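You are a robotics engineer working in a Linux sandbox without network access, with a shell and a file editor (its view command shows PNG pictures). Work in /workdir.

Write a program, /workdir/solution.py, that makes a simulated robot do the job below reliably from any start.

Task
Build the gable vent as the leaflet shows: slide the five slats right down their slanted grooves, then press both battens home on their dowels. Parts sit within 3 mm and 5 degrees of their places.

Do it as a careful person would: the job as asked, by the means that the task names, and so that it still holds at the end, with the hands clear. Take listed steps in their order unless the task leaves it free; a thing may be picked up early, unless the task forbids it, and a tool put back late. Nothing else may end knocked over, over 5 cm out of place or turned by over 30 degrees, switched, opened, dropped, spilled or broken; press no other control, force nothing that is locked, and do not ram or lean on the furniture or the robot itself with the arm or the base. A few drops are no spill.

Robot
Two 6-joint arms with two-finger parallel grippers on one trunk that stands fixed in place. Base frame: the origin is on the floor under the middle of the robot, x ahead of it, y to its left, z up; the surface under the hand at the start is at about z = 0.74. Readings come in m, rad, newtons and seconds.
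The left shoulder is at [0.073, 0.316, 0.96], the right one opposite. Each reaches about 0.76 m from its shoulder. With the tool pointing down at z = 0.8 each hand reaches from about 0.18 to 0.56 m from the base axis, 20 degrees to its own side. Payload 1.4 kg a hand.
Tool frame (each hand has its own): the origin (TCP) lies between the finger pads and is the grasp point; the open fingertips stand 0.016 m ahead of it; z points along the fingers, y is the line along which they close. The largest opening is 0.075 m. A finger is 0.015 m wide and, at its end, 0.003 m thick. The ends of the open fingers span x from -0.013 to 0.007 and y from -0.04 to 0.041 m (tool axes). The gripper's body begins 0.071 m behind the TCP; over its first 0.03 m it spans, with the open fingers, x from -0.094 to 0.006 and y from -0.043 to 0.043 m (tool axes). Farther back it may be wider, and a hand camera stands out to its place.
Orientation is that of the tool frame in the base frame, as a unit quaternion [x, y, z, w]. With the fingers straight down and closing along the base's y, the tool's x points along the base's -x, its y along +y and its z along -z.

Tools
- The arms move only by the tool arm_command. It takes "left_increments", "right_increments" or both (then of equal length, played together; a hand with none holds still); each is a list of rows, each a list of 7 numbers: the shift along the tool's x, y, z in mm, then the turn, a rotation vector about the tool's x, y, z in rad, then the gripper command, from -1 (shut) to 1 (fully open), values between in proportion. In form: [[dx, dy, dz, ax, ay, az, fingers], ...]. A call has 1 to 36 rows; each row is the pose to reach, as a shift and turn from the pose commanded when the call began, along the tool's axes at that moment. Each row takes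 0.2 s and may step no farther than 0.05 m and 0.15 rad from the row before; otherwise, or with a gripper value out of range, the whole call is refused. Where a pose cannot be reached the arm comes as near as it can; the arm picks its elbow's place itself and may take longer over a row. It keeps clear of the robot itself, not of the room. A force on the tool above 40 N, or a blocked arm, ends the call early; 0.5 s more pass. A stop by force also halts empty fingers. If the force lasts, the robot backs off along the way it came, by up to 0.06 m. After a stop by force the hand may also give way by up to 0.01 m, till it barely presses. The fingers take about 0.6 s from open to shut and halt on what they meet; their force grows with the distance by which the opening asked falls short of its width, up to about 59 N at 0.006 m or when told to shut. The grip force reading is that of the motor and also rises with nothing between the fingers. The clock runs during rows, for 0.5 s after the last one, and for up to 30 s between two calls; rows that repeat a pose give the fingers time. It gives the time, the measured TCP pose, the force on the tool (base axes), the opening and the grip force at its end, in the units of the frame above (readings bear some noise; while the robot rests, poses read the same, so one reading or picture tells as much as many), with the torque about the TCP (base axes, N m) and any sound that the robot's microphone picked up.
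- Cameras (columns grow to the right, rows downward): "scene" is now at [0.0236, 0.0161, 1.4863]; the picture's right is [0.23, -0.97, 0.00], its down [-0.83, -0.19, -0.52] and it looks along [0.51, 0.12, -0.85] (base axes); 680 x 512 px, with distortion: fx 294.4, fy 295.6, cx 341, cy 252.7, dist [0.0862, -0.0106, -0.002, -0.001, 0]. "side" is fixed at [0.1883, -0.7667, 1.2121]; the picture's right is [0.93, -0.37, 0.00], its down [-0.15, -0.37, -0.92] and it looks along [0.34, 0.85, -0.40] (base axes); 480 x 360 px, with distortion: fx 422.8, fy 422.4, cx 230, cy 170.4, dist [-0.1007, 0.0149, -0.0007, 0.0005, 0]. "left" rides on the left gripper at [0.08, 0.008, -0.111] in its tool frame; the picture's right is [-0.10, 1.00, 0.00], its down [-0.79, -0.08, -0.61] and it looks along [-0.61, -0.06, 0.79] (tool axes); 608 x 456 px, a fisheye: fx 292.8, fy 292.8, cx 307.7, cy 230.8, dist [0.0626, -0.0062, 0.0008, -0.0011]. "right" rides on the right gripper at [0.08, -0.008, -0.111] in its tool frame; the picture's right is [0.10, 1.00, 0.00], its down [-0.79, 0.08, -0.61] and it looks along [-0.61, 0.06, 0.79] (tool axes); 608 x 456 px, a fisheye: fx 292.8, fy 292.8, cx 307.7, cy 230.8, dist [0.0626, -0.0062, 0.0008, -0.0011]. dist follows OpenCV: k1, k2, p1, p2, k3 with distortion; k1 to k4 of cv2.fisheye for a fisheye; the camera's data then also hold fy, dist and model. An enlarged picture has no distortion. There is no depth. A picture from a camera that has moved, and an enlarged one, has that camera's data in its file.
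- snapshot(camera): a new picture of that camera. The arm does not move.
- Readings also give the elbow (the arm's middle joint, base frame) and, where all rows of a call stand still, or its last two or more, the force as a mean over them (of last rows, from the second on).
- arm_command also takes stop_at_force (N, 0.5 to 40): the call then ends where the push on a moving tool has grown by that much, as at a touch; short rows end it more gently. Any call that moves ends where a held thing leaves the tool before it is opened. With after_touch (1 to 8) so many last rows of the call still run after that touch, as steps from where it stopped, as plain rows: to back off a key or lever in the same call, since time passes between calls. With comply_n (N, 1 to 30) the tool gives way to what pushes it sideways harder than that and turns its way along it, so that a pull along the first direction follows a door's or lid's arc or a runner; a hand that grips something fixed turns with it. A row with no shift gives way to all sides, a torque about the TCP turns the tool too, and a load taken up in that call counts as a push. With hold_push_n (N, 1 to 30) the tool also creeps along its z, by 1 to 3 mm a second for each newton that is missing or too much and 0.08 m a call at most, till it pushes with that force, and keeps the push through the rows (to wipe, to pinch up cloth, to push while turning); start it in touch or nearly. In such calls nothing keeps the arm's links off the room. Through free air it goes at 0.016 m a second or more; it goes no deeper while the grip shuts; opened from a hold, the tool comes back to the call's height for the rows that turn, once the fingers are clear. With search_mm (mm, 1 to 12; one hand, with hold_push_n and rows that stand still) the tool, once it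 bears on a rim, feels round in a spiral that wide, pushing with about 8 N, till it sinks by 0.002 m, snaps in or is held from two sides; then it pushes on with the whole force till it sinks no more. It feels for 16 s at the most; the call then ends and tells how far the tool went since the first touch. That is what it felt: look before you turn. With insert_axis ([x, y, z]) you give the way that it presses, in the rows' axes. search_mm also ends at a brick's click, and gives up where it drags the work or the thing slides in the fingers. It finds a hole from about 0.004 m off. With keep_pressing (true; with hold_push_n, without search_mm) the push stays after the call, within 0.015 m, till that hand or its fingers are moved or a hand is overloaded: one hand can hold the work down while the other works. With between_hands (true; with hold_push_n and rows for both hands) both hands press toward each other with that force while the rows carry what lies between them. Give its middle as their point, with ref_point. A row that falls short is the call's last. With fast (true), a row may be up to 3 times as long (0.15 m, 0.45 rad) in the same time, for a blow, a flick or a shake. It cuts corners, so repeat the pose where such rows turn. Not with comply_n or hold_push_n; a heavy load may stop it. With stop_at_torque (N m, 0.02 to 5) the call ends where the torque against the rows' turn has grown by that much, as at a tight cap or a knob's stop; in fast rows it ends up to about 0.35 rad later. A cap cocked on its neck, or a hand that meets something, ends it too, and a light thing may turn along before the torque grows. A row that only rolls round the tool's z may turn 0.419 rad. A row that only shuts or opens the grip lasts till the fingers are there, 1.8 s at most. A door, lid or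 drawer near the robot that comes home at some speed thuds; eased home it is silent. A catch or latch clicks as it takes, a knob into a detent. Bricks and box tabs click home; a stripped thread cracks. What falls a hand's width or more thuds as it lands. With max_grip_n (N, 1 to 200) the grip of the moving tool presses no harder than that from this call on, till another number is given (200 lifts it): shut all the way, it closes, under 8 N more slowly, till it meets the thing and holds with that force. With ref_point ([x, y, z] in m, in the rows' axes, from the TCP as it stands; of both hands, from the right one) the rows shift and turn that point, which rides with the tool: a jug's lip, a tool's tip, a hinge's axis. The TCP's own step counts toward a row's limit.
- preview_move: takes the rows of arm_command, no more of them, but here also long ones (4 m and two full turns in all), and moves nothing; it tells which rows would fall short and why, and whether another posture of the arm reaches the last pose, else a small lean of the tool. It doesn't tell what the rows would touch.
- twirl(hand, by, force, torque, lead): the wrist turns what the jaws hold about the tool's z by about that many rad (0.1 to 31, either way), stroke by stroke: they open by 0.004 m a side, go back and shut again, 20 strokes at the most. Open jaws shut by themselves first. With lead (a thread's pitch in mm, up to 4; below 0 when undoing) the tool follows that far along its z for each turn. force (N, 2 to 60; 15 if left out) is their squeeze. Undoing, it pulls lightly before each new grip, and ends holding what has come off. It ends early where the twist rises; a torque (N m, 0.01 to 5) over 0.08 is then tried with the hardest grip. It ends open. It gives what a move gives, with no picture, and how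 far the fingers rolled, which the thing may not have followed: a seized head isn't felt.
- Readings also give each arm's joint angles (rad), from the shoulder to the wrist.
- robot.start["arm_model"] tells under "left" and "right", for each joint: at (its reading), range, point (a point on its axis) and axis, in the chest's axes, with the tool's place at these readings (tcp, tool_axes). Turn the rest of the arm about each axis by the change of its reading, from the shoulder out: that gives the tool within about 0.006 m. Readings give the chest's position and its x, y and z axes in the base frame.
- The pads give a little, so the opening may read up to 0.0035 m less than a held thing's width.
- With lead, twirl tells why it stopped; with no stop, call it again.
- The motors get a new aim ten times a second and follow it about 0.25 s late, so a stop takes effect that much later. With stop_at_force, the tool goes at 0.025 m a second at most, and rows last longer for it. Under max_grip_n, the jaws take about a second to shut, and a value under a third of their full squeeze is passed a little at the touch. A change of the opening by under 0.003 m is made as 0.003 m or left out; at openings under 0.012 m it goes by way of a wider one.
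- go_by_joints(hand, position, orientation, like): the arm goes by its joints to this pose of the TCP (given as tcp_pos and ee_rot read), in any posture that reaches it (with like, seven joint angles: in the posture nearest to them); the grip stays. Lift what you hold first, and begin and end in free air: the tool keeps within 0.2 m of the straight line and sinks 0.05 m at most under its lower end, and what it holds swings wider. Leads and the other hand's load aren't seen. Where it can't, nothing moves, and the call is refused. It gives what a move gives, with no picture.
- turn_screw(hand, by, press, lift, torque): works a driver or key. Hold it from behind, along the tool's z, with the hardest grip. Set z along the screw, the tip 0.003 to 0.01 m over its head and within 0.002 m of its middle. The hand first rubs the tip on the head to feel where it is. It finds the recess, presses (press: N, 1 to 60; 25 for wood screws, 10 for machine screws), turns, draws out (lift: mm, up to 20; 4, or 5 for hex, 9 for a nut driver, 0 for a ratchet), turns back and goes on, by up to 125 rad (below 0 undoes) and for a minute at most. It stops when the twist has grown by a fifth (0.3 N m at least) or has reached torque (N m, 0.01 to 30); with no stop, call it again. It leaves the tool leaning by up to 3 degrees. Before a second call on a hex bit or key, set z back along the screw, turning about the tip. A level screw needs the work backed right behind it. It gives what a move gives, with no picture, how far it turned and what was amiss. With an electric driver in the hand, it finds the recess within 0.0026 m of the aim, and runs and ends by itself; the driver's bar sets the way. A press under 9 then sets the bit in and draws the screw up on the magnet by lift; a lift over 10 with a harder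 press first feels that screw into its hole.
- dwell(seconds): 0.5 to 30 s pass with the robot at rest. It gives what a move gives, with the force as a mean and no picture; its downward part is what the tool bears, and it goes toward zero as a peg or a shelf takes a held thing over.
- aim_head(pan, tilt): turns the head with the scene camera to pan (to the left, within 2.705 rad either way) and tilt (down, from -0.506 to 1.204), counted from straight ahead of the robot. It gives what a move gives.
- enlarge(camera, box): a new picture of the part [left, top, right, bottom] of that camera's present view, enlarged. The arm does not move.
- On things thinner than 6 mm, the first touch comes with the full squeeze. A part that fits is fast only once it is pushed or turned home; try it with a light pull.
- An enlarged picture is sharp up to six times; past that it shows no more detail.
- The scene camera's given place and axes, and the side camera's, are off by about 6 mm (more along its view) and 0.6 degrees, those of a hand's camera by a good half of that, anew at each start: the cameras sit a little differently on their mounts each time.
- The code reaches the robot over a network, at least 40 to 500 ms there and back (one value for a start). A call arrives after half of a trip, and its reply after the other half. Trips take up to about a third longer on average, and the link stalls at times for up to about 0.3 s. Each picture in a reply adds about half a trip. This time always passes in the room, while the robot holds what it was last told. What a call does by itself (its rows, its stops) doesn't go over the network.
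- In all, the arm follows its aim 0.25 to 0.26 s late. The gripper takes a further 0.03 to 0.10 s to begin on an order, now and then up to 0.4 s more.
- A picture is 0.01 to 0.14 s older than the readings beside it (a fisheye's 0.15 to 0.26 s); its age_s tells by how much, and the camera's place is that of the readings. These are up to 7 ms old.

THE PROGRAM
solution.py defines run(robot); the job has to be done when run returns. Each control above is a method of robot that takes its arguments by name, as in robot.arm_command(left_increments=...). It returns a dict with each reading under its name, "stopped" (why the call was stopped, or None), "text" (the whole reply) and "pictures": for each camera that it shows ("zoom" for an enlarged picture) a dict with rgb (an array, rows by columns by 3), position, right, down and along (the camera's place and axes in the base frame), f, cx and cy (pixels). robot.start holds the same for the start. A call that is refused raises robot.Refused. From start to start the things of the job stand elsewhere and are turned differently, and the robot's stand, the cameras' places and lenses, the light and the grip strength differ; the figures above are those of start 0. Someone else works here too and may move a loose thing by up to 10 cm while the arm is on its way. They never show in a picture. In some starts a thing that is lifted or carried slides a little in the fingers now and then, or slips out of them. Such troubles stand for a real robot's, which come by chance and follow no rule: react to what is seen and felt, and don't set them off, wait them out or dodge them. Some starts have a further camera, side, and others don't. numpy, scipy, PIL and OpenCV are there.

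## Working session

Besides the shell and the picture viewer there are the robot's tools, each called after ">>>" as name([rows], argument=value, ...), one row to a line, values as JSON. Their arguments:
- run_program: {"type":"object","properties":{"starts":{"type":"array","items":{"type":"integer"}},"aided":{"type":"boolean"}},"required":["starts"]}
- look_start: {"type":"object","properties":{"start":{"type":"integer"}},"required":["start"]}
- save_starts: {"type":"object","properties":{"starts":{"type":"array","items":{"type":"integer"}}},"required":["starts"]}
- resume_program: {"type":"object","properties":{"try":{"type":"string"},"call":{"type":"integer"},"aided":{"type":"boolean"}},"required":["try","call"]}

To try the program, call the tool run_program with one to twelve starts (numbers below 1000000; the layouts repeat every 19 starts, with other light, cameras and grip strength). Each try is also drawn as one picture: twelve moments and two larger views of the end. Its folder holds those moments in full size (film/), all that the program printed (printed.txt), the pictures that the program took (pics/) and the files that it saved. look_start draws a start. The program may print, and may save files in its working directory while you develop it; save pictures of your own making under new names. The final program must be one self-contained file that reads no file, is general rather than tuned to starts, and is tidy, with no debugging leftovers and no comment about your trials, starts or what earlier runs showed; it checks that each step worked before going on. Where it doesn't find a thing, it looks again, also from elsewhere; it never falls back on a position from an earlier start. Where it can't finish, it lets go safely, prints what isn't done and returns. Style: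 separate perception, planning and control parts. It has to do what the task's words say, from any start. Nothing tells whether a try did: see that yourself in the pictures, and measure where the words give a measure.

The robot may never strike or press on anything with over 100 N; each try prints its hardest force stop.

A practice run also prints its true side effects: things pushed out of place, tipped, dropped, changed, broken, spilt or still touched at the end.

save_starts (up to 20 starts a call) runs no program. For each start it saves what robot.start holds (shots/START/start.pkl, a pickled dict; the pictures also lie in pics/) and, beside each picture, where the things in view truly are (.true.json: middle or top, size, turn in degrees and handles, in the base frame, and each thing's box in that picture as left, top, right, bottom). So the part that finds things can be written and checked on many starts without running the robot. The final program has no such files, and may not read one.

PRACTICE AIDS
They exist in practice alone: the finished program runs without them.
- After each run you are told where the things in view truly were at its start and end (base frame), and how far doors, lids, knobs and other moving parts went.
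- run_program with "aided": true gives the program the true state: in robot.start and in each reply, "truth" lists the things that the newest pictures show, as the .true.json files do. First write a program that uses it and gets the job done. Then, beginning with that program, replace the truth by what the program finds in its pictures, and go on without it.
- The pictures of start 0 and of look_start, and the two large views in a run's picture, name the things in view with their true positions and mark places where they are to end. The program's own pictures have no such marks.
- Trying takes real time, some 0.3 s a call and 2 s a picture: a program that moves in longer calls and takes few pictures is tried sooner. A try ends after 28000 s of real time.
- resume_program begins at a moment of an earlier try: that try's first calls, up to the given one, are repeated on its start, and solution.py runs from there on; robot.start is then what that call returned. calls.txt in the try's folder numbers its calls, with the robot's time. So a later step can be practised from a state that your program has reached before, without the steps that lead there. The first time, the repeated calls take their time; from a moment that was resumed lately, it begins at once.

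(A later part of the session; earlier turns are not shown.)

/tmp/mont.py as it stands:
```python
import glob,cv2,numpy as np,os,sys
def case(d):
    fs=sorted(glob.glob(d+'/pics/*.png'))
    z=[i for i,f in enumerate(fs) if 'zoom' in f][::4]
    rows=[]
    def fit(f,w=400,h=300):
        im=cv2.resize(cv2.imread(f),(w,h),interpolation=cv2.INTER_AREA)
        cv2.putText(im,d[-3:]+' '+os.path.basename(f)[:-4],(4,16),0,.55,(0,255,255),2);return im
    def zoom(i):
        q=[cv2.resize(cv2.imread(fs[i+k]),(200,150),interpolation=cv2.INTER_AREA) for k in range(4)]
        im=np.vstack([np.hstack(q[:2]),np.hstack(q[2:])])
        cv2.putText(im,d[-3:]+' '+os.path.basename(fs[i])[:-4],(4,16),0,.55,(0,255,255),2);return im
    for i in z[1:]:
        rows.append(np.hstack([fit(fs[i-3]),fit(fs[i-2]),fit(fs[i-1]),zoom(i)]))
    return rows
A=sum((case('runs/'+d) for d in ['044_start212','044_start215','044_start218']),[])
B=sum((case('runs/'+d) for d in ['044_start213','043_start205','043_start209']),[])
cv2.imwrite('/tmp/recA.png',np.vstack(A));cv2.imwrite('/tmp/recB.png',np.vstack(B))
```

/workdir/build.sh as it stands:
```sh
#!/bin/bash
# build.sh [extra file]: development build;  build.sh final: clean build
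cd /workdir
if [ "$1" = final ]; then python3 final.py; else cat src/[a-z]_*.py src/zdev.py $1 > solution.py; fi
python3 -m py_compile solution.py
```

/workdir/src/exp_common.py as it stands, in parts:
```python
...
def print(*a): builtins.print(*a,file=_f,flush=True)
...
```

View /tmp/a.png

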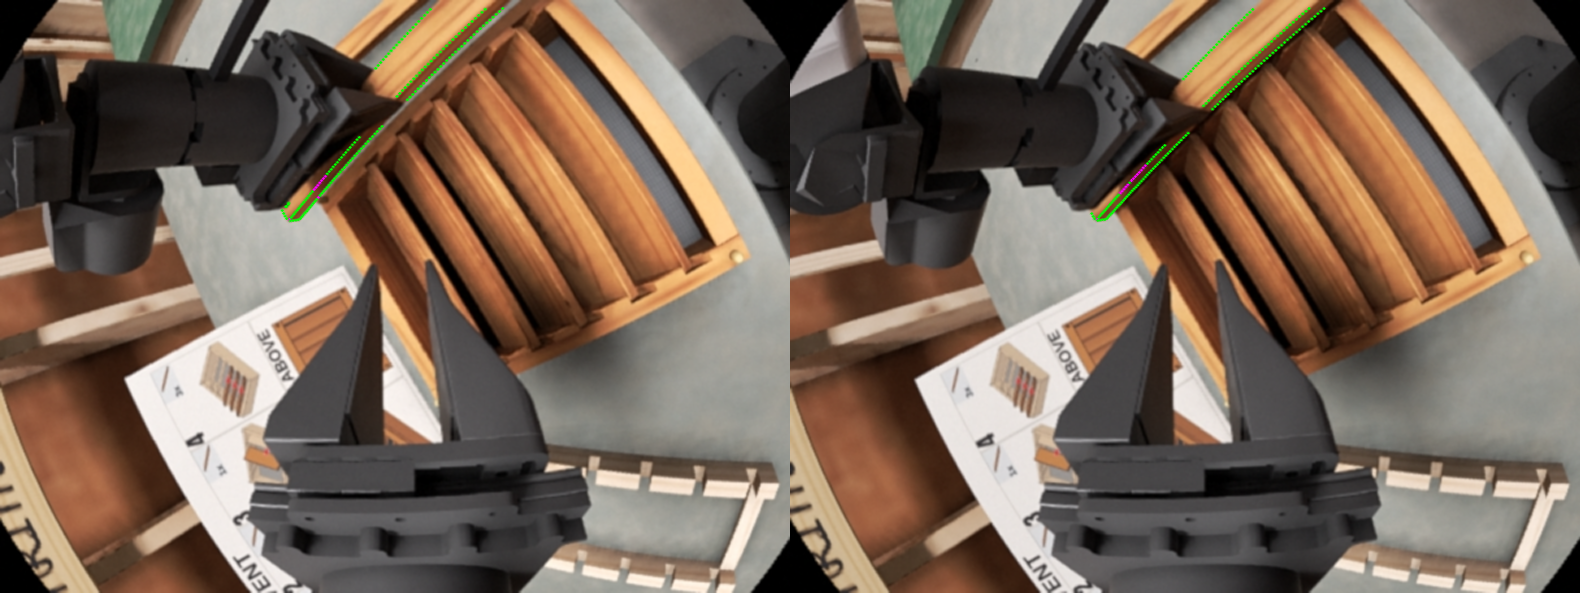

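```bash
cd /workdir; ./build.sh final; cp solution.py final_047.py; cp -r src src_047; md5sum solution.py; diff final_042.py solution.py; grep -n "note(\|truth\|open(\|pickle\|imwrite" solution.py | grep -v "arm.open\|giver.open\|def open"
```

```text
used once: ['run']
unused in matches {'score'}
undefined: set()
lines 2564 longest 120 over 130: 0 over 120: 0
19826111c644624b9b04963791dd4cae  solution.py
429a430,438
>     def sees(self, points):
>         """Which of the points are in the picture and not behind the robot."""
>         eye, along = self.camera.pose[:3, 3], self.camera.pose[:3, 2]
>         seen = self.shows(self.pixels(points), 10) & ((points - eye) @ along > 0.02)
>         for estimate, solid in self.screens:
>             back = inverse(estimate.pose)
>             seen &= ~solid.hides(apply(back, eye), apply(back, points), 2 * MM)
>         return seen
> 
631a641,656
>     def hole_offset(self, batten):
>         """How far along its length a batten's holes show from where they are expected, or None if none shows.
>         A hole is a dark spot on the middle line with wood all round it."""
>         offsets, spokes = np.arange(-80, 81) * 0.5 * MM, turn('z', np.arange(8) * 45 * DEG)[:, :3, 0]
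>         merits = np.zeros(len(offsets))
>         for picture, end, aside in itertools.product(self.pictures, (-1, 1), np.arange(-2, 3) * MM):
>             face = np.sign(apply(inverse(batten.pose), picture.camera.pose[:3, 3])[2]) * BATTEN_SIZE[2] / 2
>             spots = np.outer(offsets, AXES[0]) + (end * DOWEL_Y, aside, face)
>             inside, around = (picture.sample(picture.pixels(apply(batten.pose, spots[:, None] + radius * spokes)))
>                               for radius in (2 * MM, 7.5 * MM))
>             rim = around[..., 0].min(1)
>             merit = (rim - inside[..., 0].mean(1)) / (rim + 20) * around[..., 3].mean(1)
>             merits = np.maximum(merits, merit * picture.sees(apply(batten.pose, spots)))
>         weights = np.maximum(merits - 0.7 * merits.max(), 0) * (np.abs(offsets - offsets[merits.argmax()]) < 5 * MM)
>         return weights @ offsets / weights.sum() if merits.max() > 0.25 else None
> 
633c658
<         """Tries long parts at other places along their length, which only their ends tell apart.
---
>         """Tries long parts at other places along their length, which only their holes and ends tell apart.
636a662,667
>         offset = self.hole_offset(estimate) if estimate.shape is BATTEN else None
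>         if offset is not None:
>             if abs(offset) > 2 * MM:
>                 estimate.local = start @ shift(offset)
>                 estimate.loosen((0.3 * MM, *spread[1:]))
>             return estimate.local is not start
```

>>> run_program(starts=[224,225,226,227,228,229,230,231,232,233,234,235])

```text
start 224: the program ran to its end; ended at 668 s after 347 calls; force stops 0; side effects: none; picture: runs/047_start224/film.png
truly, at the start (base frame, m): vent frame middle [0.557, -0.111, 0.779], turned 77.0 degrees; cedar slat middle [0.397, 0.252, 0.787], turned -104.0 degrees; cedar slat middle [0.45, 0.238, 0.787], turned -104.0 degrees; cedar slat middle [0.503, 0.224, 0.787], turned -104.0 degrees; cedar slat middle [0.557, 0.211, 0.787], turned -104.0 degrees; cedar slat middle [0.61, 0.197, 0.787], turned -104.0 degrees; cedar batten middle [0.553, -0.333, 0.748], turned -89.0 degrees; cedar batten middle [0.578, -0.54, 0.748], turned -41.0 degrees; slat rack middle [0.503, 0.224, 0.757], turned -104.0 degrees
truly, at the end (base frame, m): vent frame middle [0.445, -0.137, 0.779], turned -179.0 degrees; cedar slat middle [0.444, -0.054, 0.774], turned 1.0 degrees; cedar slat middle [0.444, -0.1, 0.774], turned 1.0 degrees; cedar slat middle [0.444, -0.146, 0.774], turned 1.0 degrees; cedar slat middle [0.446, -0.192, 0.774], turned 1.0 degrees; cedar slat middle [0.446, -0.238, 0.774], turned -179.0 degrees; cedar batten middle [0.325, -0.139, 0.812], turned 1.0 degrees; cedar batten middle [0.565, -0.136, 0.812], turned 1.0 degrees; slat rack middle [0.497, 0.227, 0.757], turned -103.0 degrees

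start 225: the program ran to its end; ended at 742 s after 338 calls; force stops 0; side effects: none; picture: runs/047_start225/film.png
truly, at the start (base frame, m): vent frame middle [0.497, 0.042, 0.779], turned 14.0 degrees; cedar slat middle [0.402, 0.376, 0.787], turned -85.0 degrees; cedar slat middle [0.457, 0.381, 0.787], turned -85.0 degrees; cedar slat middle [0.512, 0.387, 0.787], turned -85.0 degrees; cedar slat middle [0.567, 0.392, 0.787], turned -85.0 degrees; cedar slat middle [0.621, 0.397, 0.787], turned -85.0 degrees; cedar batten middle [0.514, -0.185, 0.748], turned -89.0 degrees; cedar batten middle [0.509, -0.325, 0.748], turned 92.0 degrees; slat rack middle [0.512, 0.387, 0.757], turned -85.0 degrees
truly, at the end (base frame, m): vent frame middle [0.488, 0.036, 0.779], turned -70.0 degrees; cedar slat middle [0.41, 0.007, 0.774], turned -70.0 degrees; cedar slat middle [0.453, 0.023, 0.774], turned -70.0 degrees; cedar slat middle [0.496, 0.039, 0.774], turned -70.0 degrees; cedar slat middle [0.539, 0.055, 0.774], turned -70.0 degrees; cedar slat middle [0.582, 0.071, 0.774], turned -70.0 degrees; cedar batten middle [0.447, 0.148, 0.812], turned -70.0 degrees; cedar batten middle [0.529, -0.077, 0.812], turned 110.0 degrees; slat rack middle [0.513, 0.388, 0.757], turned -85.0 degrees

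start 226: the program ran to its end; ended at 633 s after 318 calls; force stops 0; side effects: none; picture: runs/047_start226/film.png
truly, at the start (base frame, m): vent frame middle [0.472, 0.026, 0.779], turned -176.0 degrees; cedar slat middle [0.42, 0.329, 0.787], turned -86.0 degrees; cedar slat middle [0.475, 0.333, 0.787], turned -86.0 degrees; cedar slat middle [0.53, 0.336, 0.787], turned -86.0 degrees; cedar slat middle [0.584, 0.34, 0.787], turned -86.0 degrees; cedar slat middle [0.639, 0.344, 0.787], turned -86.0 degrees; cedar batten middle [0.504, -0.207, 0.748], turned -81.0 degrees; cedar batten middle [0.536, -0.324, 0.748], turned -89.0 degrees; slat rack middle [0.53, 0.336, 0.757], turned -86.0 degrees
truly, at the end (base frame, m): vent frame middle [0.428, -0.08, 0.779], turned -178.0 degrees; cedar slat middle [0.425, 0.003, 0.774], turned 2.0 degrees; cedar slat middle [0.428, -0.043, 0.774], turned 2.0 degrees; cedar slat middle [0.43, -0.089, 0.774], turned 2.0 degrees; cedar slat middle [0.431, -0.135, 0.774], turned 2.0 degrees; cedar slat middle [0.432, -0.181, 0.774], turned 2.0 degrees; cedar batten middle [0.308, -0.084, 0.812], turned 2.0 degrees; cedar batten middle [0.548, -0.077, 0.812], turned 2.0 degrees; slat rack middle [0.534, 0.339, 0.757], turned -86.0 degrees

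start 227: the program ran to its end; ended at 694 s after 335 calls; force stops 0; side effects: none; picture: runs/047_start227/film.png
truly, at the start (base frame, m): vent frame middle [0.475, 0.058, 0.779], turned -84.0 degrees; cedar slat middle [0.358, 0.35, 0.787], turned -72.0 degrees; cedar slat middle [0.411, 0.367, 0.787], turned -72.0 degrees; cedar slat middle [0.463, 0.384, 0.787], turned -72.0 degrees; cedar slat middle [0.515, 0.401, 0.787], turned -72.0 degrees; cedar slat middle [0.568, 0.418, 0.787], turned -72.0 degrees; cedar batten middle [0.511, -0.192, 0.748], turned -92.0 degrees; cedar batten middle [0.565, -0.331, 0.748], turned 88.0 degrees; slat rack middle [0.463, 0.384, 0.757], turned -72.0 degrees
truly, at the end (base frame, m): vent frame middle [0.507, 0.014, 0.779], turned -70.0 degrees; cedar slat middle [0.428, -0.015, 0.774], turned -70.0 degrees; cedar slat middle [0.471, 0.001, 0.774], turned -70.0 degrees; cedar slat middle [0.515, 0.017, 0.774], turned -70.0 degrees; cedar slat middle [0.558, 0.032, 0.774], turned -70.0 degrees; cedar slat middle [0.601, 0.047, 0.774], turned 110.0 degrees; cedar batten middle [0.547, -0.1, 0.812], turned -70.0 degrees; cedar batten middle [0.467, 0.127, 0.812], turned 110.0 degrees; slat rack middle [0.468, 0.386, 0.757], turned -72.0 degrees

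start 228: the program ran to its end; ended at 674 s after 315 calls; force stops 0; side effects: none; picture: runs/047_start228/film.png
truly, at the start (base frame, m): vent frame middle [0.522, 0.093, 0.779], turned -77.0 degrees; cedar slat middle [0.367, 0.411, 0.787], turned -75.0 degrees; cedar slat middle [0.42, 0.426, 0.787], turned -75.0 degrees; cedar slat middle [0.473, 0.44, 0.787], turned -75.0 degrees; cedar slat middle [0.526, 0.455, 0.787], turned -75.0 degrees; cedar slat middle [0.579, 0.47, 0.787], turned -75.0 degrees; cedar batten middle [0.575, -0.129, 0.748], turned -80.0 degrees; cedar batten middle [0.543, -0.273, 0.748], turned 78.0 degrees; slat rack middle [0.473, 0.44, 0.757], turned -75.0 degrees
truly, at the end (base frame, m): vent frame middle [0.456, -0.025, 0.779], turned -78.0 degrees; cedar slat middle [0.374, -0.042, 0.774], turned -78.0 degrees; cedar slat middle [0.419, -0.032, 0.774], turned -78.0 degrees; cedar slat middle [0.464, -0.022, 0.774], turned -78.0 degrees; cedar slat middle [0.509, -0.013, 0.774], turned -78.0 degrees; cedar slat middle [0.554, -0.003, 0.774], turned -78.0 degrees; cedar batten middle [0.481, -0.142, 0.812], turned -78.0 degrees; cedar batten middle [0.43, 0.092, 0.812], turned 102.0 degrees; slat rack middle [0.477, 0.441, 0.757], turned -75.0 degrees

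start 229: the program ran to its end; ended at 626 s after 326 calls; force stops 0; side effects: none; picture: runs/047_start229/film.png
truly, at the start (base frame, m): vent frame middle [0.495, -0.068, 0.779], turned -82.0 degrees; cedar slat middle [0.443, 0.23, 0.787], turned -68.0 degrees; cedar slat middle [0.494, 0.251, 0.787], turned -68.0 degrees; cedar slat middle [0.545, 0.272, 0.787], turned -68.0 degrees; cedar slat middle [0.596, 0.293, 0.787], turned -68.0 degrees; cedar slat middle [0.647, 0.314, 0.787], turned -68.0 degrees; cedar batten middle [0.503, -0.286, 0.748], turned 81.0 degrees; cedar batten middle [0.498, -0.423, 0.748], turned -79.0 degrees; slat rack middle [0.545, 0.272, 0.757], turned -68.0 degrees
truly, at the end (base frame, m): vent frame middle [0.499, -0.068, 0.779], turned -83.0 degrees; cedar slat middle [0.416, -0.079, 0.774], turned -83.0 degrees; cedar slat middle [0.462, -0.073, 0.774], turned -83.0 degrees; cedar slat middle [0.508, -0.067, 0.774], turned -83.0 degrees; cedar slat middle [0.553, -0.061, 0.774], turned -83.0 degrees; cedar slat middle [0.599, -0.056, 0.774], turned -83.0 degrees; cedar batten middle [0.483, 0.05, 0.812], turned 97.0 degrees; cedar batten middle [0.514, -0.187, 0.812], turned -83.0 degrees; slat rack middle [0.546, 0.269, 0.757], turned -68.0 degrees

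start 230: the program ran to its end; ended at 638 s after 320 calls; force stops 0; side effects: none; picture: runs/047_start230/film.png
truly, at the start (base frame, m): vent frame middle [0.506, -0.095, 0.779], turned -89.0 degrees; cedar slat middle [0.418, 0.329, 0.787], turned -118.0 degrees; cedar slat middle [0.467, 0.304, 0.787], turned -118.0 degrees; cedar slat middle [0.515, 0.278, 0.787], turned -118.0 degrees; cedar slat middle [0.564, 0.253, 0.787], turned -118.0 degrees; cedar slat middle [0.613, 0.228, 0.787], turned -118.0 degrees; cedar batten middle [0.504, -0.265, 0.748], turned -92.0 degrees; cedar batten middle [0.538, -0.353, 0.748], turned 82.0 degrees; slat rack middle [0.515, 0.278, 0.757], turned -118.0 degrees
truly, at the end (base frame, m): vent frame middle [0.508, -0.094, 0.779], turned -90.0 degrees; cedar slat middle [0.424, -0.095, 0.774], turned 90.0 degrees; cedar slat middle [0.47, -0.094, 0.774], turned 90.0 degrees; cedar slat middle [0.516, -0.094, 0.774], turned 90.0 degrees; cedar slat middle [0.562, -0.094, 0.774], turned 90.0 degrees; cedar slat middle [0.608, -0.095, 0.774], turned 90.0 degrees; cedar batten middle [0.507, -0.214, 0.812], turned -90.0 degrees; cedar batten middle [0.508, 0.026, 0.812], turned 90.0 degrees; slat rack middle [0.517, 0.277, 0.757], turned -118.0 degrees

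start 231: the program ran to its end; ended at 561 s after 307 calls; force stops 0; side effects: none; picture: runs/047_start231/film.png
truly, at the start (base frame, m): vent frame middle [0.499, 0.03, 0.779], turned -11.0 degrees; cedar slat middle [0.397, 0.428, 0.787], turned -112.0 degrees; cedar slat middle [0.448, 0.407, 0.787], turned -112.0 degrees; cedar slat middle [0.499, 0.386, 0.787], turned -112.0 degrees; cedar slat middle [0.55, 0.365, 0.787], turned -112.0 degrees; cedar slat middle [0.601, 0.345, 0.787], turned -112.0 degrees; cedar batten middle [0.45, -0.203, 0.748], turned -92.0 degrees; cedar batten middle [0.495, -0.277, 0.748], turned -92.0 degrees; slat rack middle [0.499, 0.386, 0.757], turned -112.0 degrees
truly, at the end (base frame, m): vent frame middle [0.482, 0.034, 0.779], turned -60.0 degrees; cedar slat middle [0.41, -0.008, 0.774], turned 120.0 degrees; cedar slat middle [0.449, 0.016, 0.774], turned 120.0 degrees; cedar slat middle [0.49, 0.038, 0.774], turned 120.0 degrees; cedar slat middle [0.53, 0.06, 0.774], turned 120.0 degrees; cedar slat middle [0.569, 0.084, 0.774], turned 120.0 degrees; cedar batten middle [0.542, -0.071, 0.812], turned -60.0 degrees; cedar batten middle [0.422, 0.137, 0.812], turned -60.0 degrees; slat rack middle [0.501, 0.387, 0.757], turned -112.0 degrees

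start 232: the program ran to its end; ended at 777 s after 361 calls; force stops 0; side effects: none; picture: runs/047_start232/film.png
truly, at the start (base frame, m): vent frame middle [0.538, -0.012, 0.779], turned -88.0 degrees; cedar slat middle [0.378, 0.267, 0.787], turned -87.0 degrees; cedar slat middle [0.433, 0.27, 0.787], turned -87.0 degrees; cedar slat middle [0.488, 0.272, 0.787], turned -87.0 degrees; cedar slat middle [0.543, 0.275, 0.787], turned -87.0 degrees; cedar slat middle [0.598, 0.278, 0.787], turned -87.0 degrees; cedar batten middle [0.507, -0.222, 0.748], turned -86.0 degrees; cedar batten middle [0.522, -0.387, 0.748], turned 88.0 degrees; slat rack middle [0.488, 0.272, 0.757], turned -87.0 degrees
truly, at the end (base frame, m): vent frame middle [0.513, -0.026, 0.779], turned -80.0 degrees; cedar slat middle [0.43, -0.041, 0.774], turned -80.0 degrees; cedar slat middle [0.476, -0.032, 0.774], turned -80.0 degrees; cedar slat middle [0.521, -0.024, 0.774], turned -80.0 degrees; cedar slat middle [0.566, -0.017, 0.774], turned -80.0 degrees; cedar slat middle [0.612, -0.009, 0.774], turned -80.0 degrees; cedar batten middle [0.492, 0.092, 0.812], turned -80.0 degrees; cedar batten middle [0.533, -0.144, 0.812], turned 100.0 degrees; slat rack middle [0.485, 0.273, 0.757], turned -87.0 degrees

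start 233: the program ran to its end; ended at 629 s after 314 calls; force stops 0; side effects: none; picture: runs/047_start233/film.png
truly, at the start (base frame, m): vent frame middle [0.485, 0.008, 0.779], turned -97.0 degrees; cedar slat middle [0.385, 0.301, 0.787], turned -81.0 degrees; cedar slat middle [0.44, 0.31, 0.787], turned -81.0 degrees; cedar slat middle [0.494, 0.318, 0.787], turned -81.0 degrees; cedar slat middle [0.548, 0.327, 0.787], turned -81.0 degrees; cedar slat middle [0.602, 0.336, 0.787], turned -81.0 degrees; cedar batten middle [0.563, -0.25, 0.748], turned -80.0 degrees; cedar batten middle [0.579, -0.357, 0.748], turned -90.0 degrees; slat rack middle [0.494, 0.318, 0.757], turned -81.0 degrees
truly, at the end (base frame, m): vent frame middle [0.494, -0.075, 0.779], turned -80.0 degrees; cedar slat middle [0.412, -0.09, 0.774], turned -80.0 degrees; cedar slat middle [0.457, -0.081, 0.774], turned -80.0 degrees; cedar slat middle [0.503, -0.074, 0.774], turned -80.0 degrees; cedar slat middle [0.548, -0.065, 0.774], turned -80.0 degrees; cedar slat middle [0.593, -0.058, 0.774], turned -80.0 degrees; cedar batten middle [0.473, 0.043, 0.812], turned -80.0 degrees; cedar batten middle [0.515, -0.193, 0.812], turned -80.0 degrees; slat rack middle [0.497, 0.319, 0.757], turned -82.0 degrees

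start 234: the program ran to its end; ended at 703 s after 302 calls; force stops 0; side effects: none; picture: runs/047_start234/film.png
truly, at the start (base frame, m): vent frame middle [0.425, 0.01, 0.779], turned 80.0 degrees; cedar slat middle [0.432, 0.323, 0.787], turned -85.0 degrees; cedar slat middle [0.486, 0.327, 0.787], turned -85.0 degrees; cedar slat middle [0.541, 0.332, 0.787], turned -85.0 degrees; cedar slat middle [0.596, 0.336, 0.787], turned -85.0 degrees; cedar slat middle [0.651, 0.341, 0.787], turned -85.0 degrees; cedar batten middle [0.471, -0.215, 0.748], turned -93.0 degrees; cedar batten middle [0.509, -0.283, 0.748], turned 94.0 degrees; slat rack middle [0.541, 0.332, 0.757], turned -85.0 degrees
truly, at the end (base frame, m): vent frame middle [0.363, -0.006, 0.779], turned -180.0 degrees; cedar slat middle [0.363, 0.078, 0.774], turned 0.0 degrees; cedar slat middle [0.362, 0.032, 0.774], turned 0.0 degrees; cedar slat middle [0.362, -0.014, 0.774], turned 0.0 degrees; cedar slat middle [0.364, -0.06, 0.774], turned 0.0 degrees; cedar slat middle [0.363, -0.106, 0.774], turned 0.0 degrees; cedar batten middle [0.243, -0.007, 0.812], turned 0.0 degrees; cedar batten middle [0.483, -0.006, 0.812], turned -180.0 degrees; slat rack middle [0.538, 0.329, 0.757], turned -85.0 degrees

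start 235: the program ran to its end; ended at 680 s after 318 calls; force stops 0; side effects: none; picture: runs/047_start235/film.png
truly, at the start (base frame, m): vent frame middle [0.522, 0.113, 0.779], turned -96.0 degrees; cedar slat middle [0.422, 0.407, 0.787], turned -69.0 degrees; cedar slat middle [0.474, 0.427, 0.787], turned -69.0 degrees; cedar slat middle [0.525, 0.447, 0.787], turned -69.0 degrees; cedar slat middle [0.576, 0.467, 0.787], turned -69.0 degrees; cedar slat middle [0.628, 0.487, 0.787], turned -69.0 degrees; cedar batten middle [0.528, -0.12, 0.748], turned -94.0 degrees; cedar batten middle [0.502, -0.29, 0.748], turned 116.0 degrees; slat rack middle [0.525, 0.447, 0.757], turned -69.0 degrees
truly, at the end (base frame, m): vent frame middle [0.437, -0.056, 0.779], turned -89.0 degrees; cedar slat middle [0.354, -0.056, 0.774], turned -89.0 degrees; cedar slat middle [0.4, -0.056, 0.774], turned -89.0 degrees; cedar slat middle [0.446, -0.055, 0.774], turned -89.0 degrees; cedar slat middle [0.492, -0.054, 0.774], turned -89.0 degrees; cedar slat middle [0.538, -0.053, 0.774], turned 91.0 degrees; cedar batten middle [0.439, -0.176, 0.812], turned -89.0 degrees; cedar batten middle [0.435, 0.064, 0.813], turned 91.0 degrees; slat rack middle [0.523, 0.445, 0.757], turned -69.0 degrees
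```

```bash
cd /workdir; for d in runs/047*; do echo ${d:14} printed=$(wc -c < $d/printed.txt) retries at: $(grep enlarge $d/calls.txt | awk 'NR%4==1&&NR>1{printf "%s(%ss) ",$1,$2}'); done
cat > /tmp/meas.py <<'E'
import numpy as np
def check(R):
    for k,(f,s,b) in R.items():
        a=np.radians(f[2]);M=np.array([[np.cos(a),np.sin(a)],[-np.sin(a),np.cos(a)]])
        S=(np.array(s)-f[:2])@M.T*1e3;B=(np.array(b)-f[:2])@M.T*1e3
        es=np.hypot(S[:,0],np.sort(S[:,1])-(-83.5+46*np.arange(5)));eb=np.hypot(abs(B[:,0])-120,B[:,1])
        print(k,'worst slat %.1f mm, worst batten %.1f mm'%(es.max(),eb.max()))
E
cd /tmp; python3 - <<'E'
from meas import check
check({
224:((.445,-.137,-179),[(.444,-.054),(.444,-.1),(.444,-.146),(.446,-.192),(.446,-.238)],[(.325,-.139),(.565,-.136)]),
225:((.488,.036,-70),[(.41,.007),(.453,.023),(.496,.039),(.539,.055),(.582,.071)],[(.447,.148),(.529,-.077)]),
226:((.428,-.08,-178),[(.425,.003),(.428,-.043),(.43,-.089),(.431,-.135),(.432,-.181)],[(.308,-.084),(.548,-.077)]),
227:((.507,.014,-70),[(.428,-.015),(.471,.001),(.515,.017),(.558,.032),(.601,.047)],[(.547,-.1),(.467,.127)]),
228:((.456,-.025,-78),[(.374,-.042),(.419,-.032),(.464,-.022),(.509,-.013),(.554,-.003)],[(.481,-.142),(.43,.092)]),
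229:((.499,-.068,-83),[(.416,-.079),(.462,-.073),(.508,-.067),(.553,-.061),(.599,-.056)],[(.483,.05),(.514,-.187)]),
230:((.508,-.094,-90),[(.424,-.095),(.47,-.094),(.516,-.094),(.562,-.094),(.608,-.095)],[(.507,-.214),(.508,.026)]),
231:((.482,.034,-60),[(.41,-.008),(.449,.016),(.49,.038),(.53,.06),(.569,.084)],[(.542,-.071),(.422,.137)]),
232:((.513,-.026,-80),[(.43,-.041),(.476,-.032),(.521,-.024),(.566,-.017),(.612,-.009)],[(.492,.092),(.533,-.144)]),
233:((.494,-.075,-80),[(.412,-.09),(.457,-.081),(.503,-.074),(.548,-.065),(.593,-.058)],[(.473,.043),(.515,-.193)]),
234:((.363,-.006,-180),[(.363,.078),(.362,.032),(.362,-.014),(.364,-.06),(.363,-.106)],[(.243,-.007),(.483,-.006)]),
235:((.437,-.056,-89),[(.354,-.056),(.4,-.056),(.446,-.055),(.492,-.054),(.538,-.053)],[(.439,-.176),(.435,.064)]),
})
E
```

```text
224 printed=0 retries at:
225 printed=0 retries at:
226 printed=0 retries at:
227 printed=0 retries at:
228 printed=0 retries at:
229 printed=0 retries at:
230 printed=0 retries at: 39(90.9s)
231 printed=0 retries at:
232 printed=0 retries at: 318(695.0s)
233 printed=0 retries at:
234 printed=0 retries at:
235 printed=0 retries at:
224 worst slat 1.3 mm, worst batten 1.1 mm
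225 worst slat 0.8 mm, worst batten 0.8 mm
226 worst slat 1.8 mm, worst batten 1.2 mm
227 worst slat 1.4 mm, worst batten 1.6 mm
228 worst slat 1.3 mm, worst batten 1.1 mm
229 worst slat 0.8 mm, worst batten 1.8 mm
230 worst slat 1.1 mm, worst batten 1.0 mm
231 worst slat 1.5 mm, worst batten 1.1 mm
232 worst slat 0.9 mm, worst batten 0.9 mm
233 worst slat 0.8 mm, worst batten 0.2 mm
234 worst slat 1.1 mm, worst batten 1.0 mm
235 worst slat 1.5 mm, worst batten 0.1 mm
```

>>> run_program(starts=[236,237,238,239,240,241,242])

```text
start 236: the program ran to its end; ended at 781 s after 326 calls; force stops 0; side effects: none; picture: runs/048_start236/film.png
truly, at the start (base frame, m): vent frame middle [0.576, -0.021, 0.779], turned 6.0 degrees; cedar slat middle [0.407, 0.311, 0.787], turned -72.0 degrees; cedar slat middle [0.459, 0.328, 0.787], turned -72.0 degrees; cedar slat middle [0.512, 0.345, 0.787], turned -72.0 degrees; cedar slat middle [0.564, 0.362, 0.787], turned -72.0 degrees; cedar slat middle [0.616, 0.38, 0.787], turned -72.0 degrees; cedar batten middle [0.5, -0.251, 0.748], turned -88.0 degrees; cedar batten middle [0.523, -0.323, 0.748], turned 95.0 degrees; slat rack middle [0.512, 0.345, 0.757], turned -72.0 degrees
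truly, at the end (base frame, m): vent frame middle [0.493, -0.065, 0.779], turned -80.0 degrees; cedar slat middle [0.411, -0.079, 0.774], turned -80.0 degrees; cedar slat middle [0.456, -0.071, 0.774], turned -80.0 degrees; cedar slat middle [0.502, -0.063, 0.774], turned -80.0 degrees; cedar slat middle [0.547, -0.055, 0.774], turned -80.0 degrees; cedar slat middle [0.592, -0.047, 0.774], turned -80.0 degrees; cedar batten middle [0.514, -0.183, 0.812], turned -80.0 degrees; cedar batten middle [0.472, 0.053, 0.812], turned 100.0 degrees; slat rack middle [0.513, 0.346, 0.757], turned -72.0 degrees

start 237: the program ran to its end; ended at 779 s after 375 calls; force stops 0; side effects: none; picture: runs/048_start237/film.png
truly, at the start (base frame, m): vent frame middle [0.554, -0.067, 0.779], turned -68.0 degrees; cedar slat middle [0.413, 0.25, 0.787], turned -89.0 degrees; cedar slat middle [0.468, 0.25, 0.787], turned -89.0 degrees; cedar slat middle [0.523, 0.251, 0.787], turned -89.0 degrees; cedar slat middle [0.578, 0.252, 0.787], turned -89.0 degrees; cedar slat middle [0.633, 0.252, 0.787], turned -89.0 degrees; cedar batten middle [0.56, -0.3, 0.748], turned -82.0 degrees; cedar batten middle [0.52, -0.463, 0.748], turned -84.0 degrees; slat rack middle [0.523, 0.251, 0.757], turned -89.0 degrees
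truly, at the end (base frame, m): vent frame middle [0.544, -0.07, 0.779], turned -68.0 degrees; cedar slat middle [0.466, -0.101, 0.774], turned -68.0 degrees; cedar slat middle [0.509, -0.083, 0.774], turned -68.0 degrees; cedar slat middle [0.551, -0.066, 0.774], turned -68.0 degrees; cedar slat middle [0.594, -0.049, 0.774], turned -68.0 degrees; cedar slat middle [0.637, -0.033, 0.774], turned -68.0 degrees; cedar batten middle [0.499, 0.042, 0.812], turned -68.0 degrees; cedar batten middle [0.587, -0.181, 0.812], turned -68.0 degrees; slat rack middle [0.521, 0.251, 0.757], turned -90.0 degrees

start 238: the program ran to its end; ended at 825 s after 343 calls; force stops 0; side effects: none; picture: runs/048_start238/film.png
truly, at the start (base frame, m): vent frame middle [0.514, 0.029, 0.779], turned 78.0 degrees; cedar slat middle [0.368, 0.317, 0.787], turned -59.0 degrees; cedar slat middle [0.415, 0.346, 0.787], turned -59.0 degrees; cedar slat middle [0.462, 0.374, 0.787], turned -59.0 degrees; cedar slat middle [0.51, 0.402, 0.787], turned -59.0 degrees; cedar slat middle [0.557, 0.43, 0.787], turned -59.0 degrees; cedar batten middle [0.457, -0.205, 0.748], turned -74.0 degrees; cedar batten middle [0.584, -0.376, 0.748], turned -91.0 degrees; slat rack middle [0.462, 0.374, 0.757], turned -59.0 degrees
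truly, at the end (base frame, m): vent frame middle [0.426, -0.111, 0.779], turned -180.0 degrees; cedar slat middle [0.424, -0.027, 0.774], turned 0.0 degrees; cedar slat middle [0.426, -0.073, 0.774], turned 0.0 degrees; cedar slat middle [0.427, -0.119, 0.774], turned 0.0 degrees; cedar slat middle [0.427, -0.165, 0.774], turned 0.0 degrees; cedar slat middle [0.427, -0.211, 0.774], turned -180.0 degrees; cedar batten middle [0.306, -0.112, 0.812], turned 0.0 degrees; cedar batten middle [0.546, -0.11, 0.812], turned 0.0 degrees; slat rack middle [0.466, 0.376, 0.757], turned -60.0 degrees

start 239: the program ran to its end; ended at 696 s after 307 calls; force stops 0; side effects: none; picture: runs/048_start239/film.png
truly, at the start (base frame, m): vent frame middle [0.504, -0.128, 0.779], turned -81.0 degrees; cedar slat middle [0.415, 0.213, 0.787], turned -72.0 degrees; cedar slat middle [0.467, 0.23, 0.787], turned -72.0 degrees; cedar slat middle [0.519, 0.248, 0.787], turned -72.0 degrees; cedar slat middle [0.571, 0.265, 0.787], turned -72.0 degrees; cedar slat middle [0.624, 0.283, 0.787], turned -72.0 degrees; cedar batten middle [0.502, -0.34, 0.748], turned -79.0 degrees; cedar batten middle [0.523, -0.516, 0.748], turned 113.0 degrees; slat rack middle [0.519, 0.248, 0.757], turned -72.0 degrees
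truly, at the end (base frame, m): vent frame middle [0.505, -0.129, 0.779], turned -81.0 degrees; cedar slat middle [0.422, -0.142, 0.774], turned -81.0 degrees; cedar slat middle [0.468, -0.134, 0.774], turned -81.0 degrees; cedar slat middle [0.513, -0.128, 0.774], turned -81.0 degrees; cedar slat middle [0.558, -0.119, 0.774], turned -81.0 degrees; cedar slat middle [0.604, -0.112, 0.774], turned -81.0 degrees; cedar batten middle [0.524, -0.247, 0.812], turned -81.0 degrees; cedar batten middle [0.485, -0.01, 0.812], turned 99.0 degrees; slat rack middle [0.52, 0.249, 0.757], turned -71.0 degrees

start 240: the program ran to its end; ended at 837 s after 460 calls; force stops 0; side effects: none; picture: runs/048_start240/film.png
truly, at the start (base frame, m): vent frame middle [0.527, -0.114, 0.779], turned 84.0 degrees; cedar slat middle [0.415, 0.244, 0.787], turned -114.0 degrees; cedar slat middle [0.465, 0.222, 0.787], turned -114.0 degrees; cedar slat middle [0.516, 0.2, 0.787], turned -114.0 degrees; cedar slat middle [0.566, 0.178, 0.787], turned -114.0 degrees; cedar slat middle [0.616, 0.156, 0.787], turned -114.0 degrees; cedar batten middle [0.526, -0.291, 0.748], turned -90.0 degrees; cedar batten middle [0.528, -0.438, 0.748], turned -91.0 degrees; slat rack middle [0.516, 0.2, 0.757], turned -114.0 degrees
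truly, at the end (base frame, m): vent frame middle [0.408, -0.151, 0.779], turned 178.0 degrees; cedar slat middle [0.411, -0.067, 0.774], turned 178.0 degrees; cedar slat middle [0.409, -0.113, 0.774], turned 178.0 degrees; cedar slat middle [0.408, -0.159, 0.774], turned 178.0 degrees; cedar slat middle [0.406, -0.205, 0.774], turned 178.0 degrees; cedar slat middle [0.406, -0.251, 0.774], turned -2.0 degrees; cedar batten middle [0.288, -0.147, 0.812], turned -2.0 degrees; cedar batten middle [0.528, -0.154, 0.812], turned -2.0 degrees

start 241: the program ran to its end; ended at 642 s after 344 calls; force stops 0; side effects: none; picture: runs/048_start241/film.png
truly, at the start (base frame, m): vent frame middle [0.463, 0.014, 0.779], turned -84.0 degrees; cedar slat middle [0.414, 0.326, 0.787], turned -97.0 degrees; cedar slat middle [0.469, 0.32, 0.787], turned -97.0 degrees; cedar slat middle [0.523, 0.313, 0.787], turned -97.0 degrees; cedar slat middle [0.578, 0.307, 0.787], turned -97.0 degrees; cedar slat middle [0.632, 0.3, 0.787], turned -97.0 degrees; cedar batten middle [0.481, -0.168, 0.748], turned -91.0 degrees; cedar batten middle [0.57, -0.257, 0.748], turned -94.0 degrees; slat rack middle [0.523, 0.313, 0.757], turned -97.0 degrees
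truly, at the end (base frame, m): vent frame middle [0.435, -0.052, 0.779], turned -87.0 degrees; cedar slat middle [0.351, -0.056, 0.774], turned -87.0 degrees; cedar slat middle [0.397, -0.053, 0.774], turned -87.0 degrees; cedar slat middle [0.443, -0.051, 0.774], turned -87.0 degrees; cedar slat middle [0.489, -0.048, 0.774], turned -87.0 degrees; cedar slat middle [0.535, -0.046, 0.774], turned -87.0 degrees; cedar batten middle [0.44, -0.172, 0.812], turned -87.0 degrees; cedar batten middle [0.429, 0.068, 0.812], turned -87.0 degrees; slat rack middle [0.523, 0.315, 0.757], turned -96.0 degrees

start 242: the program ran to its end; ended at 621 s after 309 calls; force stops 0; side effects: none; picture: runs/048_start242/film.png
truly, at the start (base frame, m): vent frame middle [0.512, 0.085, 0.779], turned -88.0 degrees; cedar slat middle [0.36, 0.353, 0.787], turned -75.0 degrees; cedar slat middle [0.414, 0.367, 0.787], turned -75.0 degrees; cedar slat middle [0.467, 0.382, 0.787], turned -75.0 degrees; cedar slat middle [0.52, 0.396, 0.787], turned -75.0 degrees; cedar slat middle [0.573, 0.411, 0.787], turned -75.0 degrees; cedar batten middle [0.553, -0.124, 0.748], turned 85.0 degrees; cedar batten middle [0.49, -0.307, 0.748], turned 101.0 degrees; slat rack middle [0.467, 0.382, 0.757], turned -75.0 degrees
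truly, at the end (base frame, m): vent frame middle [0.435, -0.097, 0.779], turned -89.0 degrees; cedar slat middle [0.351, -0.098, 0.774], turned -89.0 degrees; cedar slat middle [0.397, -0.096, 0.774], turned -89.0 degrees; cedar slat middle [0.443, -0.095, 0.774], turned -89.0 degrees; cedar slat middle [0.489, -0.094, 0.774], turned -89.0 degrees; cedar slat middle [0.535, -0.093, 0.774], turned 91.0 degrees; cedar batten middle [0.437, -0.216, 0.812], turned 91.0 degrees; cedar batten middle [0.432, 0.023, 0.812], turned 91.0 degrees; slat rack middle [0.462, 0.381, 0.757], turned -75.0 degrees
```

```bash
cd /workdir; for d in runs/048*; do echo ${d:14} printed=$(wc -c < $d/printed.txt) retries at: $(grep enlarge $d/calls.txt | awk 'NR%4==1&&NR>1{printf "%s(%ss) ",$1,$2}'); done
cd /tmp; python3 - <<'E'
from meas import check
check({
236:((.493,-.065,-80),[(.411,-.079),(.456,-.071),(.502,-.063),(.547,-.055),(.592,-.047)],[(.514,-.183),(.472,.053)]),
237:((.544,-.07,-68),[(.466,-.101),(.509,-.083),(.551,-.066),(.594,-.049),(.637,-.033)],[(.499,.042),(.587,-.181)]),
238:((.426,-.111,-180),[(.424,-.027),(.426,-.073),(.427,-.119),(.427,-.165),(.427,-.211)],[(.306,-.112),(.546,-.11)]),
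239:((.505,-.129,-81),[(.422,-.142),(.468,-.134),(.513,-.128),(.558,-.119),(.604,-.112)],[(.524,-.247),(.485,-.01)]),
240:((.408,-.151,178),[(.411,-.067),(.409,-.113),(.408,-.159),(.406,-.205),(.406,-.251)],[(.288,-.147),(.528,-.154)]),
241:((.435,-.052,-87),[(.351,-.056),(.397,-.053),(.443,-.051),(.489,-.048),(.535,-.046)],[(.44,-.172),(.429,.068)]),
242:((.435,-.097,-89),[(.351,-.098),(.397,-.096),(.443,-.095),(.489,-.094),(.535,-.093)],[(.437,-.216),(.432,.023)]),
})
E
cd /workdir; sed -i '/^A=/,$d' /tmp/mont.py; cat >> /tmp/mont.py <<'E'
R=sum((case(d) for d in sorted(glob.glob('runs/04[78]*'))),[]);print(len(R))
M=np.vstack(R);cv2.imwrite('/tmp/recA.png',cv2.resize(M,None,fx=.8,fy=.8,interpolation=cv2.INTER_AREA))
E
python3 /tmp/mont.py
```

```text
236 printed=0 retries at: 203(500.2s) 216(525.9s)
237 printed=0 retries at: 39(89.8s) 255(517.1s) 343(712.5s)
238 printed=0 retries at: 39(98.5s) 246(602.5s)
239 printed=0 retries at:
240 printed=0 retries at: 281(522.0s) 314(584.6s) 355(659.0s)
241 printed=0 retries at: 299(567.1s)
242 printed=0 retries at:
236 worst slat 0.8 mm, worst batten 0.2 mm
237 worst slat 1.2 mm, worst batten 2.0 mm
238 worst slat 2.1 mm, worst batten 1.0 mm
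239 worst slat 1.7 mm, worst batten 1.3 mm
240 worst slat 1.6 mm, worst batten 1.2 mm
241 worst slat 1.2 mm, worst batten 1.3 mm
242 worst slat 2.3 mm, worst batten 1.0 mm
13
```

View /tmp/recA.png

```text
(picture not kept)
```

```bash
cd /workdir; ./build.sh; md5sum solution.py
```

```text
83573a77e206171513018fb2aaf4a063  solution.py
```

>>> run_program(starts=[240,237,236], aided=true)

```text
start 240: the program ran to its end; ended at 632 s after 342 calls; force stops 0; side effects: none; picture: runs/049_start240/film.png
truly, at the start (base frame, m): vent frame middle [0.527, -0.114, 0.779], turned 84.0 degrees; cedar slat middle [0.415, 0.244, 0.787], turned -114.0 degrees; cedar slat middle [0.465, 0.222, 0.787], turned -114.0 degrees; cedar slat middle [0.516, 0.2, 0.787], turned -114.0 degrees; cedar slat middle [0.566, 0.178, 0.787], turned -114.0 degrees; cedar slat middle [0.616, 0.156, 0.787], turned -114.0 degrees; cedar batten middle [0.526, -0.291, 0.748], turned -90.0 degrees; cedar batten middle [0.528, -0.438, 0.748], turned -91.0 degrees; slat rack middle [0.516, 0.2, 0.757], turned -114.0 degrees
truly, at the end (base frame, m): vent frame middle [0.419, -0.096, 0.779], turned 169.0 degrees; cedar slat middle [0.435, -0.014, 0.774], turned 169.0 degrees; cedar slat middle [0.425, -0.059, 0.774], turned 169.0 degrees; cedar slat middle [0.417, -0.104, 0.774], turned 169.0 degrees; cedar slat middle [0.409, -0.15, 0.774], turned -11.0 degrees; cedar slat middle [0.401, -0.195, 0.774], turned 169.0 degrees; cedar batten middle [0.301, -0.074, 0.812], turned -11.0 degrees; cedar batten middle [0.537, -0.119, 0.812], turned -11.0 degrees

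start 237: the program ran to its end; ended at 722 s after 352 calls; force stops 0; side effects: none; picture: runs/049_start237/film.png
truly, at the start (base frame, m): vent frame middle [0.554, -0.067, 0.779], turned -68.0 degrees; cedar slat middle [0.413, 0.25, 0.787], turned -89.0 degrees; cedar slat middle [0.468, 0.25, 0.787], turned -89.0 degrees; cedar slat middle [0.523, 0.251, 0.787], turned -89.0 degrees; cedar slat middle [0.578, 0.252, 0.787], turned -89.0 degrees; cedar slat middle [0.633, 0.252, 0.787], turned -89.0 degrees; cedar batten middle [0.56, -0.3, 0.748], turned -82.0 degrees; cedar batten middle [0.52, -0.463, 0.748], turned -84.0 degrees; slat rack middle [0.523, 0.251, 0.757], turned -89.0 degrees
truly, at the end (base frame, m): vent frame middle [0.507, -0.064, 0.779], turned -81.0 degrees; cedar slat middle [0.425, -0.078, 0.774], turned -81.0 degrees; cedar slat middle [0.47, -0.071, 0.774], turned -81.0 degrees; cedar slat middle [0.516, -0.063, 0.774], turned -81.0 degrees; cedar slat middle [0.561, -0.055, 0.774], turned -81.0 degrees; cedar slat middle [0.606, -0.047, 0.774], turned -81.0 degrees; cedar batten middle [0.488, 0.054, 0.812], turned -81.0 degrees; cedar batten middle [0.527, -0.183, 0.812], turned -81.0 degrees; slat rack middle [0.524, 0.253, 0.757], turned -89.0 degrees

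start 236: the program ran to its end; ended at 794 s after 338 calls; force stops 0; side effects: none; picture: runs/049_start236/film.png
truly, at the start (base frame, m): vent frame middle [0.576, -0.021, 0.779], turned 6.0 degrees; cedar slat middle [0.407, 0.311, 0.787], turned -72.0 degrees; cedar slat middle [0.459, 0.328, 0.787], turned -72.0 degrees; cedar slat middle [0.512, 0.345, 0.787], turned -72.0 degrees; cedar slat middle [0.564, 0.362, 0.787], turned -72.0 degrees; cedar slat middle [0.616, 0.38, 0.787], turned -72.0 degrees; cedar batten middle [0.5, -0.251, 0.748], turned -88.0 degrees; cedar batten middle [0.523, -0.323, 0.748], turned 95.0 degrees; slat rack middle [0.512, 0.345, 0.757], turned -72.0 degrees
truly, at the end (base frame, m): vent frame middle [0.494, -0.061, 0.779], turned -80.0 degrees; cedar slat middle [0.411, -0.075, 0.774], turned -80.0 degrees; cedar slat middle [0.457, -0.067, 0.774], turned -80.0 degrees; cedar slat middle [0.502, -0.059, 0.774], turned -80.0 degrees; cedar slat middle [0.547, -0.051, 0.774], turned -80.0 degrees; cedar slat middle [0.592, -0.043, 0.774], turned -80.0 degrees; cedar batten middle [0.472, 0.057, 0.812], turned -80.0 degrees; cedar batten middle [0.514, -0.179, 0.812], turned 100.0 degrees; slat rack middle [0.511, 0.346, 0.757], turned -72.0 degrees
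```

```bash
cd /workdir; cp final_047.py solution.py; for d in runs/049*; do echo "== $d printed=$(wc -c < $d/printed.txt)"; grep "SETBACK\|Traceback\|slid" $d/out.txt | cut -c1-150 | tr '\n' ';'; echo; sed -n '/take batten/,$p' $d/out.txt | grep "holes\|align\|entered" | awk '{printf "%s ", ($2=="holes")? "h"$3 : ($2=="align")? "A" : "E|"} END{print ""}'; done
```

```text
== runs/049_start236 printed=0

hNone h0.816 h0.602 A h0.59 A h0.601 E| h-1.11 h-0.774 h-0.8 A h-0.679 A h-0.771 A h-0.644 A h-0.082 E| 
== runs/049_start237 printed=0
#258 SETBACK the right hand has lost its load;
h-0.762 h-0.965 h-0.383 h0.273 A h0.456 A h0.354 A h0.322 E| h-0.7 hNone hNone A hNone E| 
== runs/049_start240 printed=0
#34 SETBACK the right hand has lost its load;#94 slid;
h-1.03 h1.19 h0.895 A h0.824 E| h-0.89 h-0.494 h0.269 A h0.247 A h0.0328 E| 
```

```bash
cd /workdir; abbr(){ sed -n "$2p" runs/$1/calls.txt | awk '{c=$4; sub("arm_command","a",c); sub("preview_move","p",c); sub("snapshot","S",c); sub("enlarge","Z",c); printf "%s", c} END{print ""}'; }; abbr 048_start240 236,420; abbr 048_start237 315,375; echo; grep -B6 -A3 "lost its load" runs/049_start240/out.txt runs/049_start237/out.txt | cut -c14-150; ls runs/048_start240/pics | grep png | awk -F_ '$1>275 && $1<430' | sed 's/.png//' | tr '\n' ' '
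python3 - <<'E'
import cv2,numpy as np
d='runs/048_start240/pics/'
T=[]
for n,(x,y) in (('313_left',(330,90)),('348_left',(100,20)),('389_left',(170,20))):
    im=cv2.imread(d+n+'.png')[y:y+210,x:x+210];T.append(cv2.resize(im,None,fx=2.4,fy=2.4,interpolation=cv2.INTER_CUBIC))
cv2.imwrite('/tmp/a.png',np.hstack(T))
E
```

```text
aaapaapSSaaaaSSaaaaSSaaaaSSaaSSaaSSaaSSapaapaZZZZpapapSSaaSSaaSSaaSSaaSSapaapaZZZZpapaapSSaaaaSSaSSaaSSaaSSaaSSapaaapaaZZZZppaSaSaaaaaaaSpapaapapSSaaaaSSaaSSaaaaaaaaaSSpaaSaSaaaapaapaap
SSaaaSSaaSSaaaSSaaaaSSapaapaZZZZpapapSSaaaSSaaSSaaaaaSSpapapp

t240/out.txt-#28 look r[-0.1  1.2 -0.2  0.  -0.1 -0.1] frame:0.87(86) batten0:0.90(33) batten1:0.92(24)
t240/out.txt-#29     glide r 1 [ 1.6  0.   0.6 -0.1  0.2 -0. ] [-3.9 -0.2  1.7] room 0.95
t240/out.txt-#31     glide r 3 [19.  -8.7 15.4  2.4  3.3 -0.7] [ 0.1 -0.1 -5.5] room 0.83
t240/out.txt-#32     glide r 2 [ 3.4 -4.7  0.3  1.3  0.8 -0.8] [ 0.1 -0.6 -5.6] room 0.82
t240/out.txt-#33     glide r 1 [ 1.1 -1.2 -1.3  0.4  0.1 -0.2] [ 1.3 -0.1 -5.5] room 0.83
t240/out.txt-#34   ! arm_command stopped in row 8 (right hand): the held thing left the tool; the commanded pose is now the measured one
t240/out.txt:#34 SETBACK the right hand has lost its load
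t240/out.txt-#36     glide r 1 [-1.4 -1.3  1.4  0.2 -0.3  0.1] [ 1.7  0.3 -0.4] room 0.95
t240/out.txt-#42 survey rack@(521,202,787|-113.4) 0.936 295
t240/out.txt-#42 survey batten0@(534,-434,748|-1.7) 0.956 99.6

t237/out.txt-#252 look r[ 1.2 -0.4  0.1 -0.2 -0.2  0.2] batten0:0.85(24) batten1:0.94(31) frame:0.96(131)
t237/out.txt-#253     glide r 5 [ 1.5  1.2 -0.  -0.2  0.2 -0. ] [-0.9  0.2 -0.1] room 1.05
t237/out.txt-#254 look r[ 0.   0.  -0.4  0.   0.1 -0.1] batten0:0.92(18) batten1:0.91(30) frame:0.89(88)
t237/out.txt-#255     glide r 1 [-1.6 -0.4  0.6 -0.   0.2 -0.1] [-4.4  0.2 -0.3] room 1.02
t237/out.txt-#256     glide r 1 [-1.1 -0.8 -0.5  0.3 -0.4  0.1] [ 1.   0.3  0.4] room 1.03
t237/out.txt-#258   ! arm_command stopped in row 7 (right hand): the held thing left the tool; the commanded pose is now the measured one
t237/out.txt:#258 SETBACK the right hand has lost its load
t237/out.txt-#262     glide r 5 [ 0.4 -3.1  1.1  0.4  0.3  0.4] [ 0.4  0.9 -0.3] room 0.89
t237/out.txt-#268 survey rack@(516,258,787|-89.6) 0 0
t237/out.txt-#268 survey batten1@(510,-458,748|5.8) 0.959 99.6
281_left 282_right 287_left 288_right 294_left 295_right 300_left 301_right 304_left 305_right 308_left 309_right 313_left 314_right 321_zoom 322_zoom 323_zoom 324_zoom 331_left 332_right 335_left 336_right 339_left 340_right 343_left 344_right 348_left 349_right 356_zoom 357_zoom 358_zoom 359_zoom 367_left 368_right 373_left 374_right 376_left 377_right 380_left 381_right 384_left 385_right 389_left 390_right 399_zoom 400_zoom 401_zoom 402_zoom 406_left 409_left 417_left 427_left 428_right 
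```

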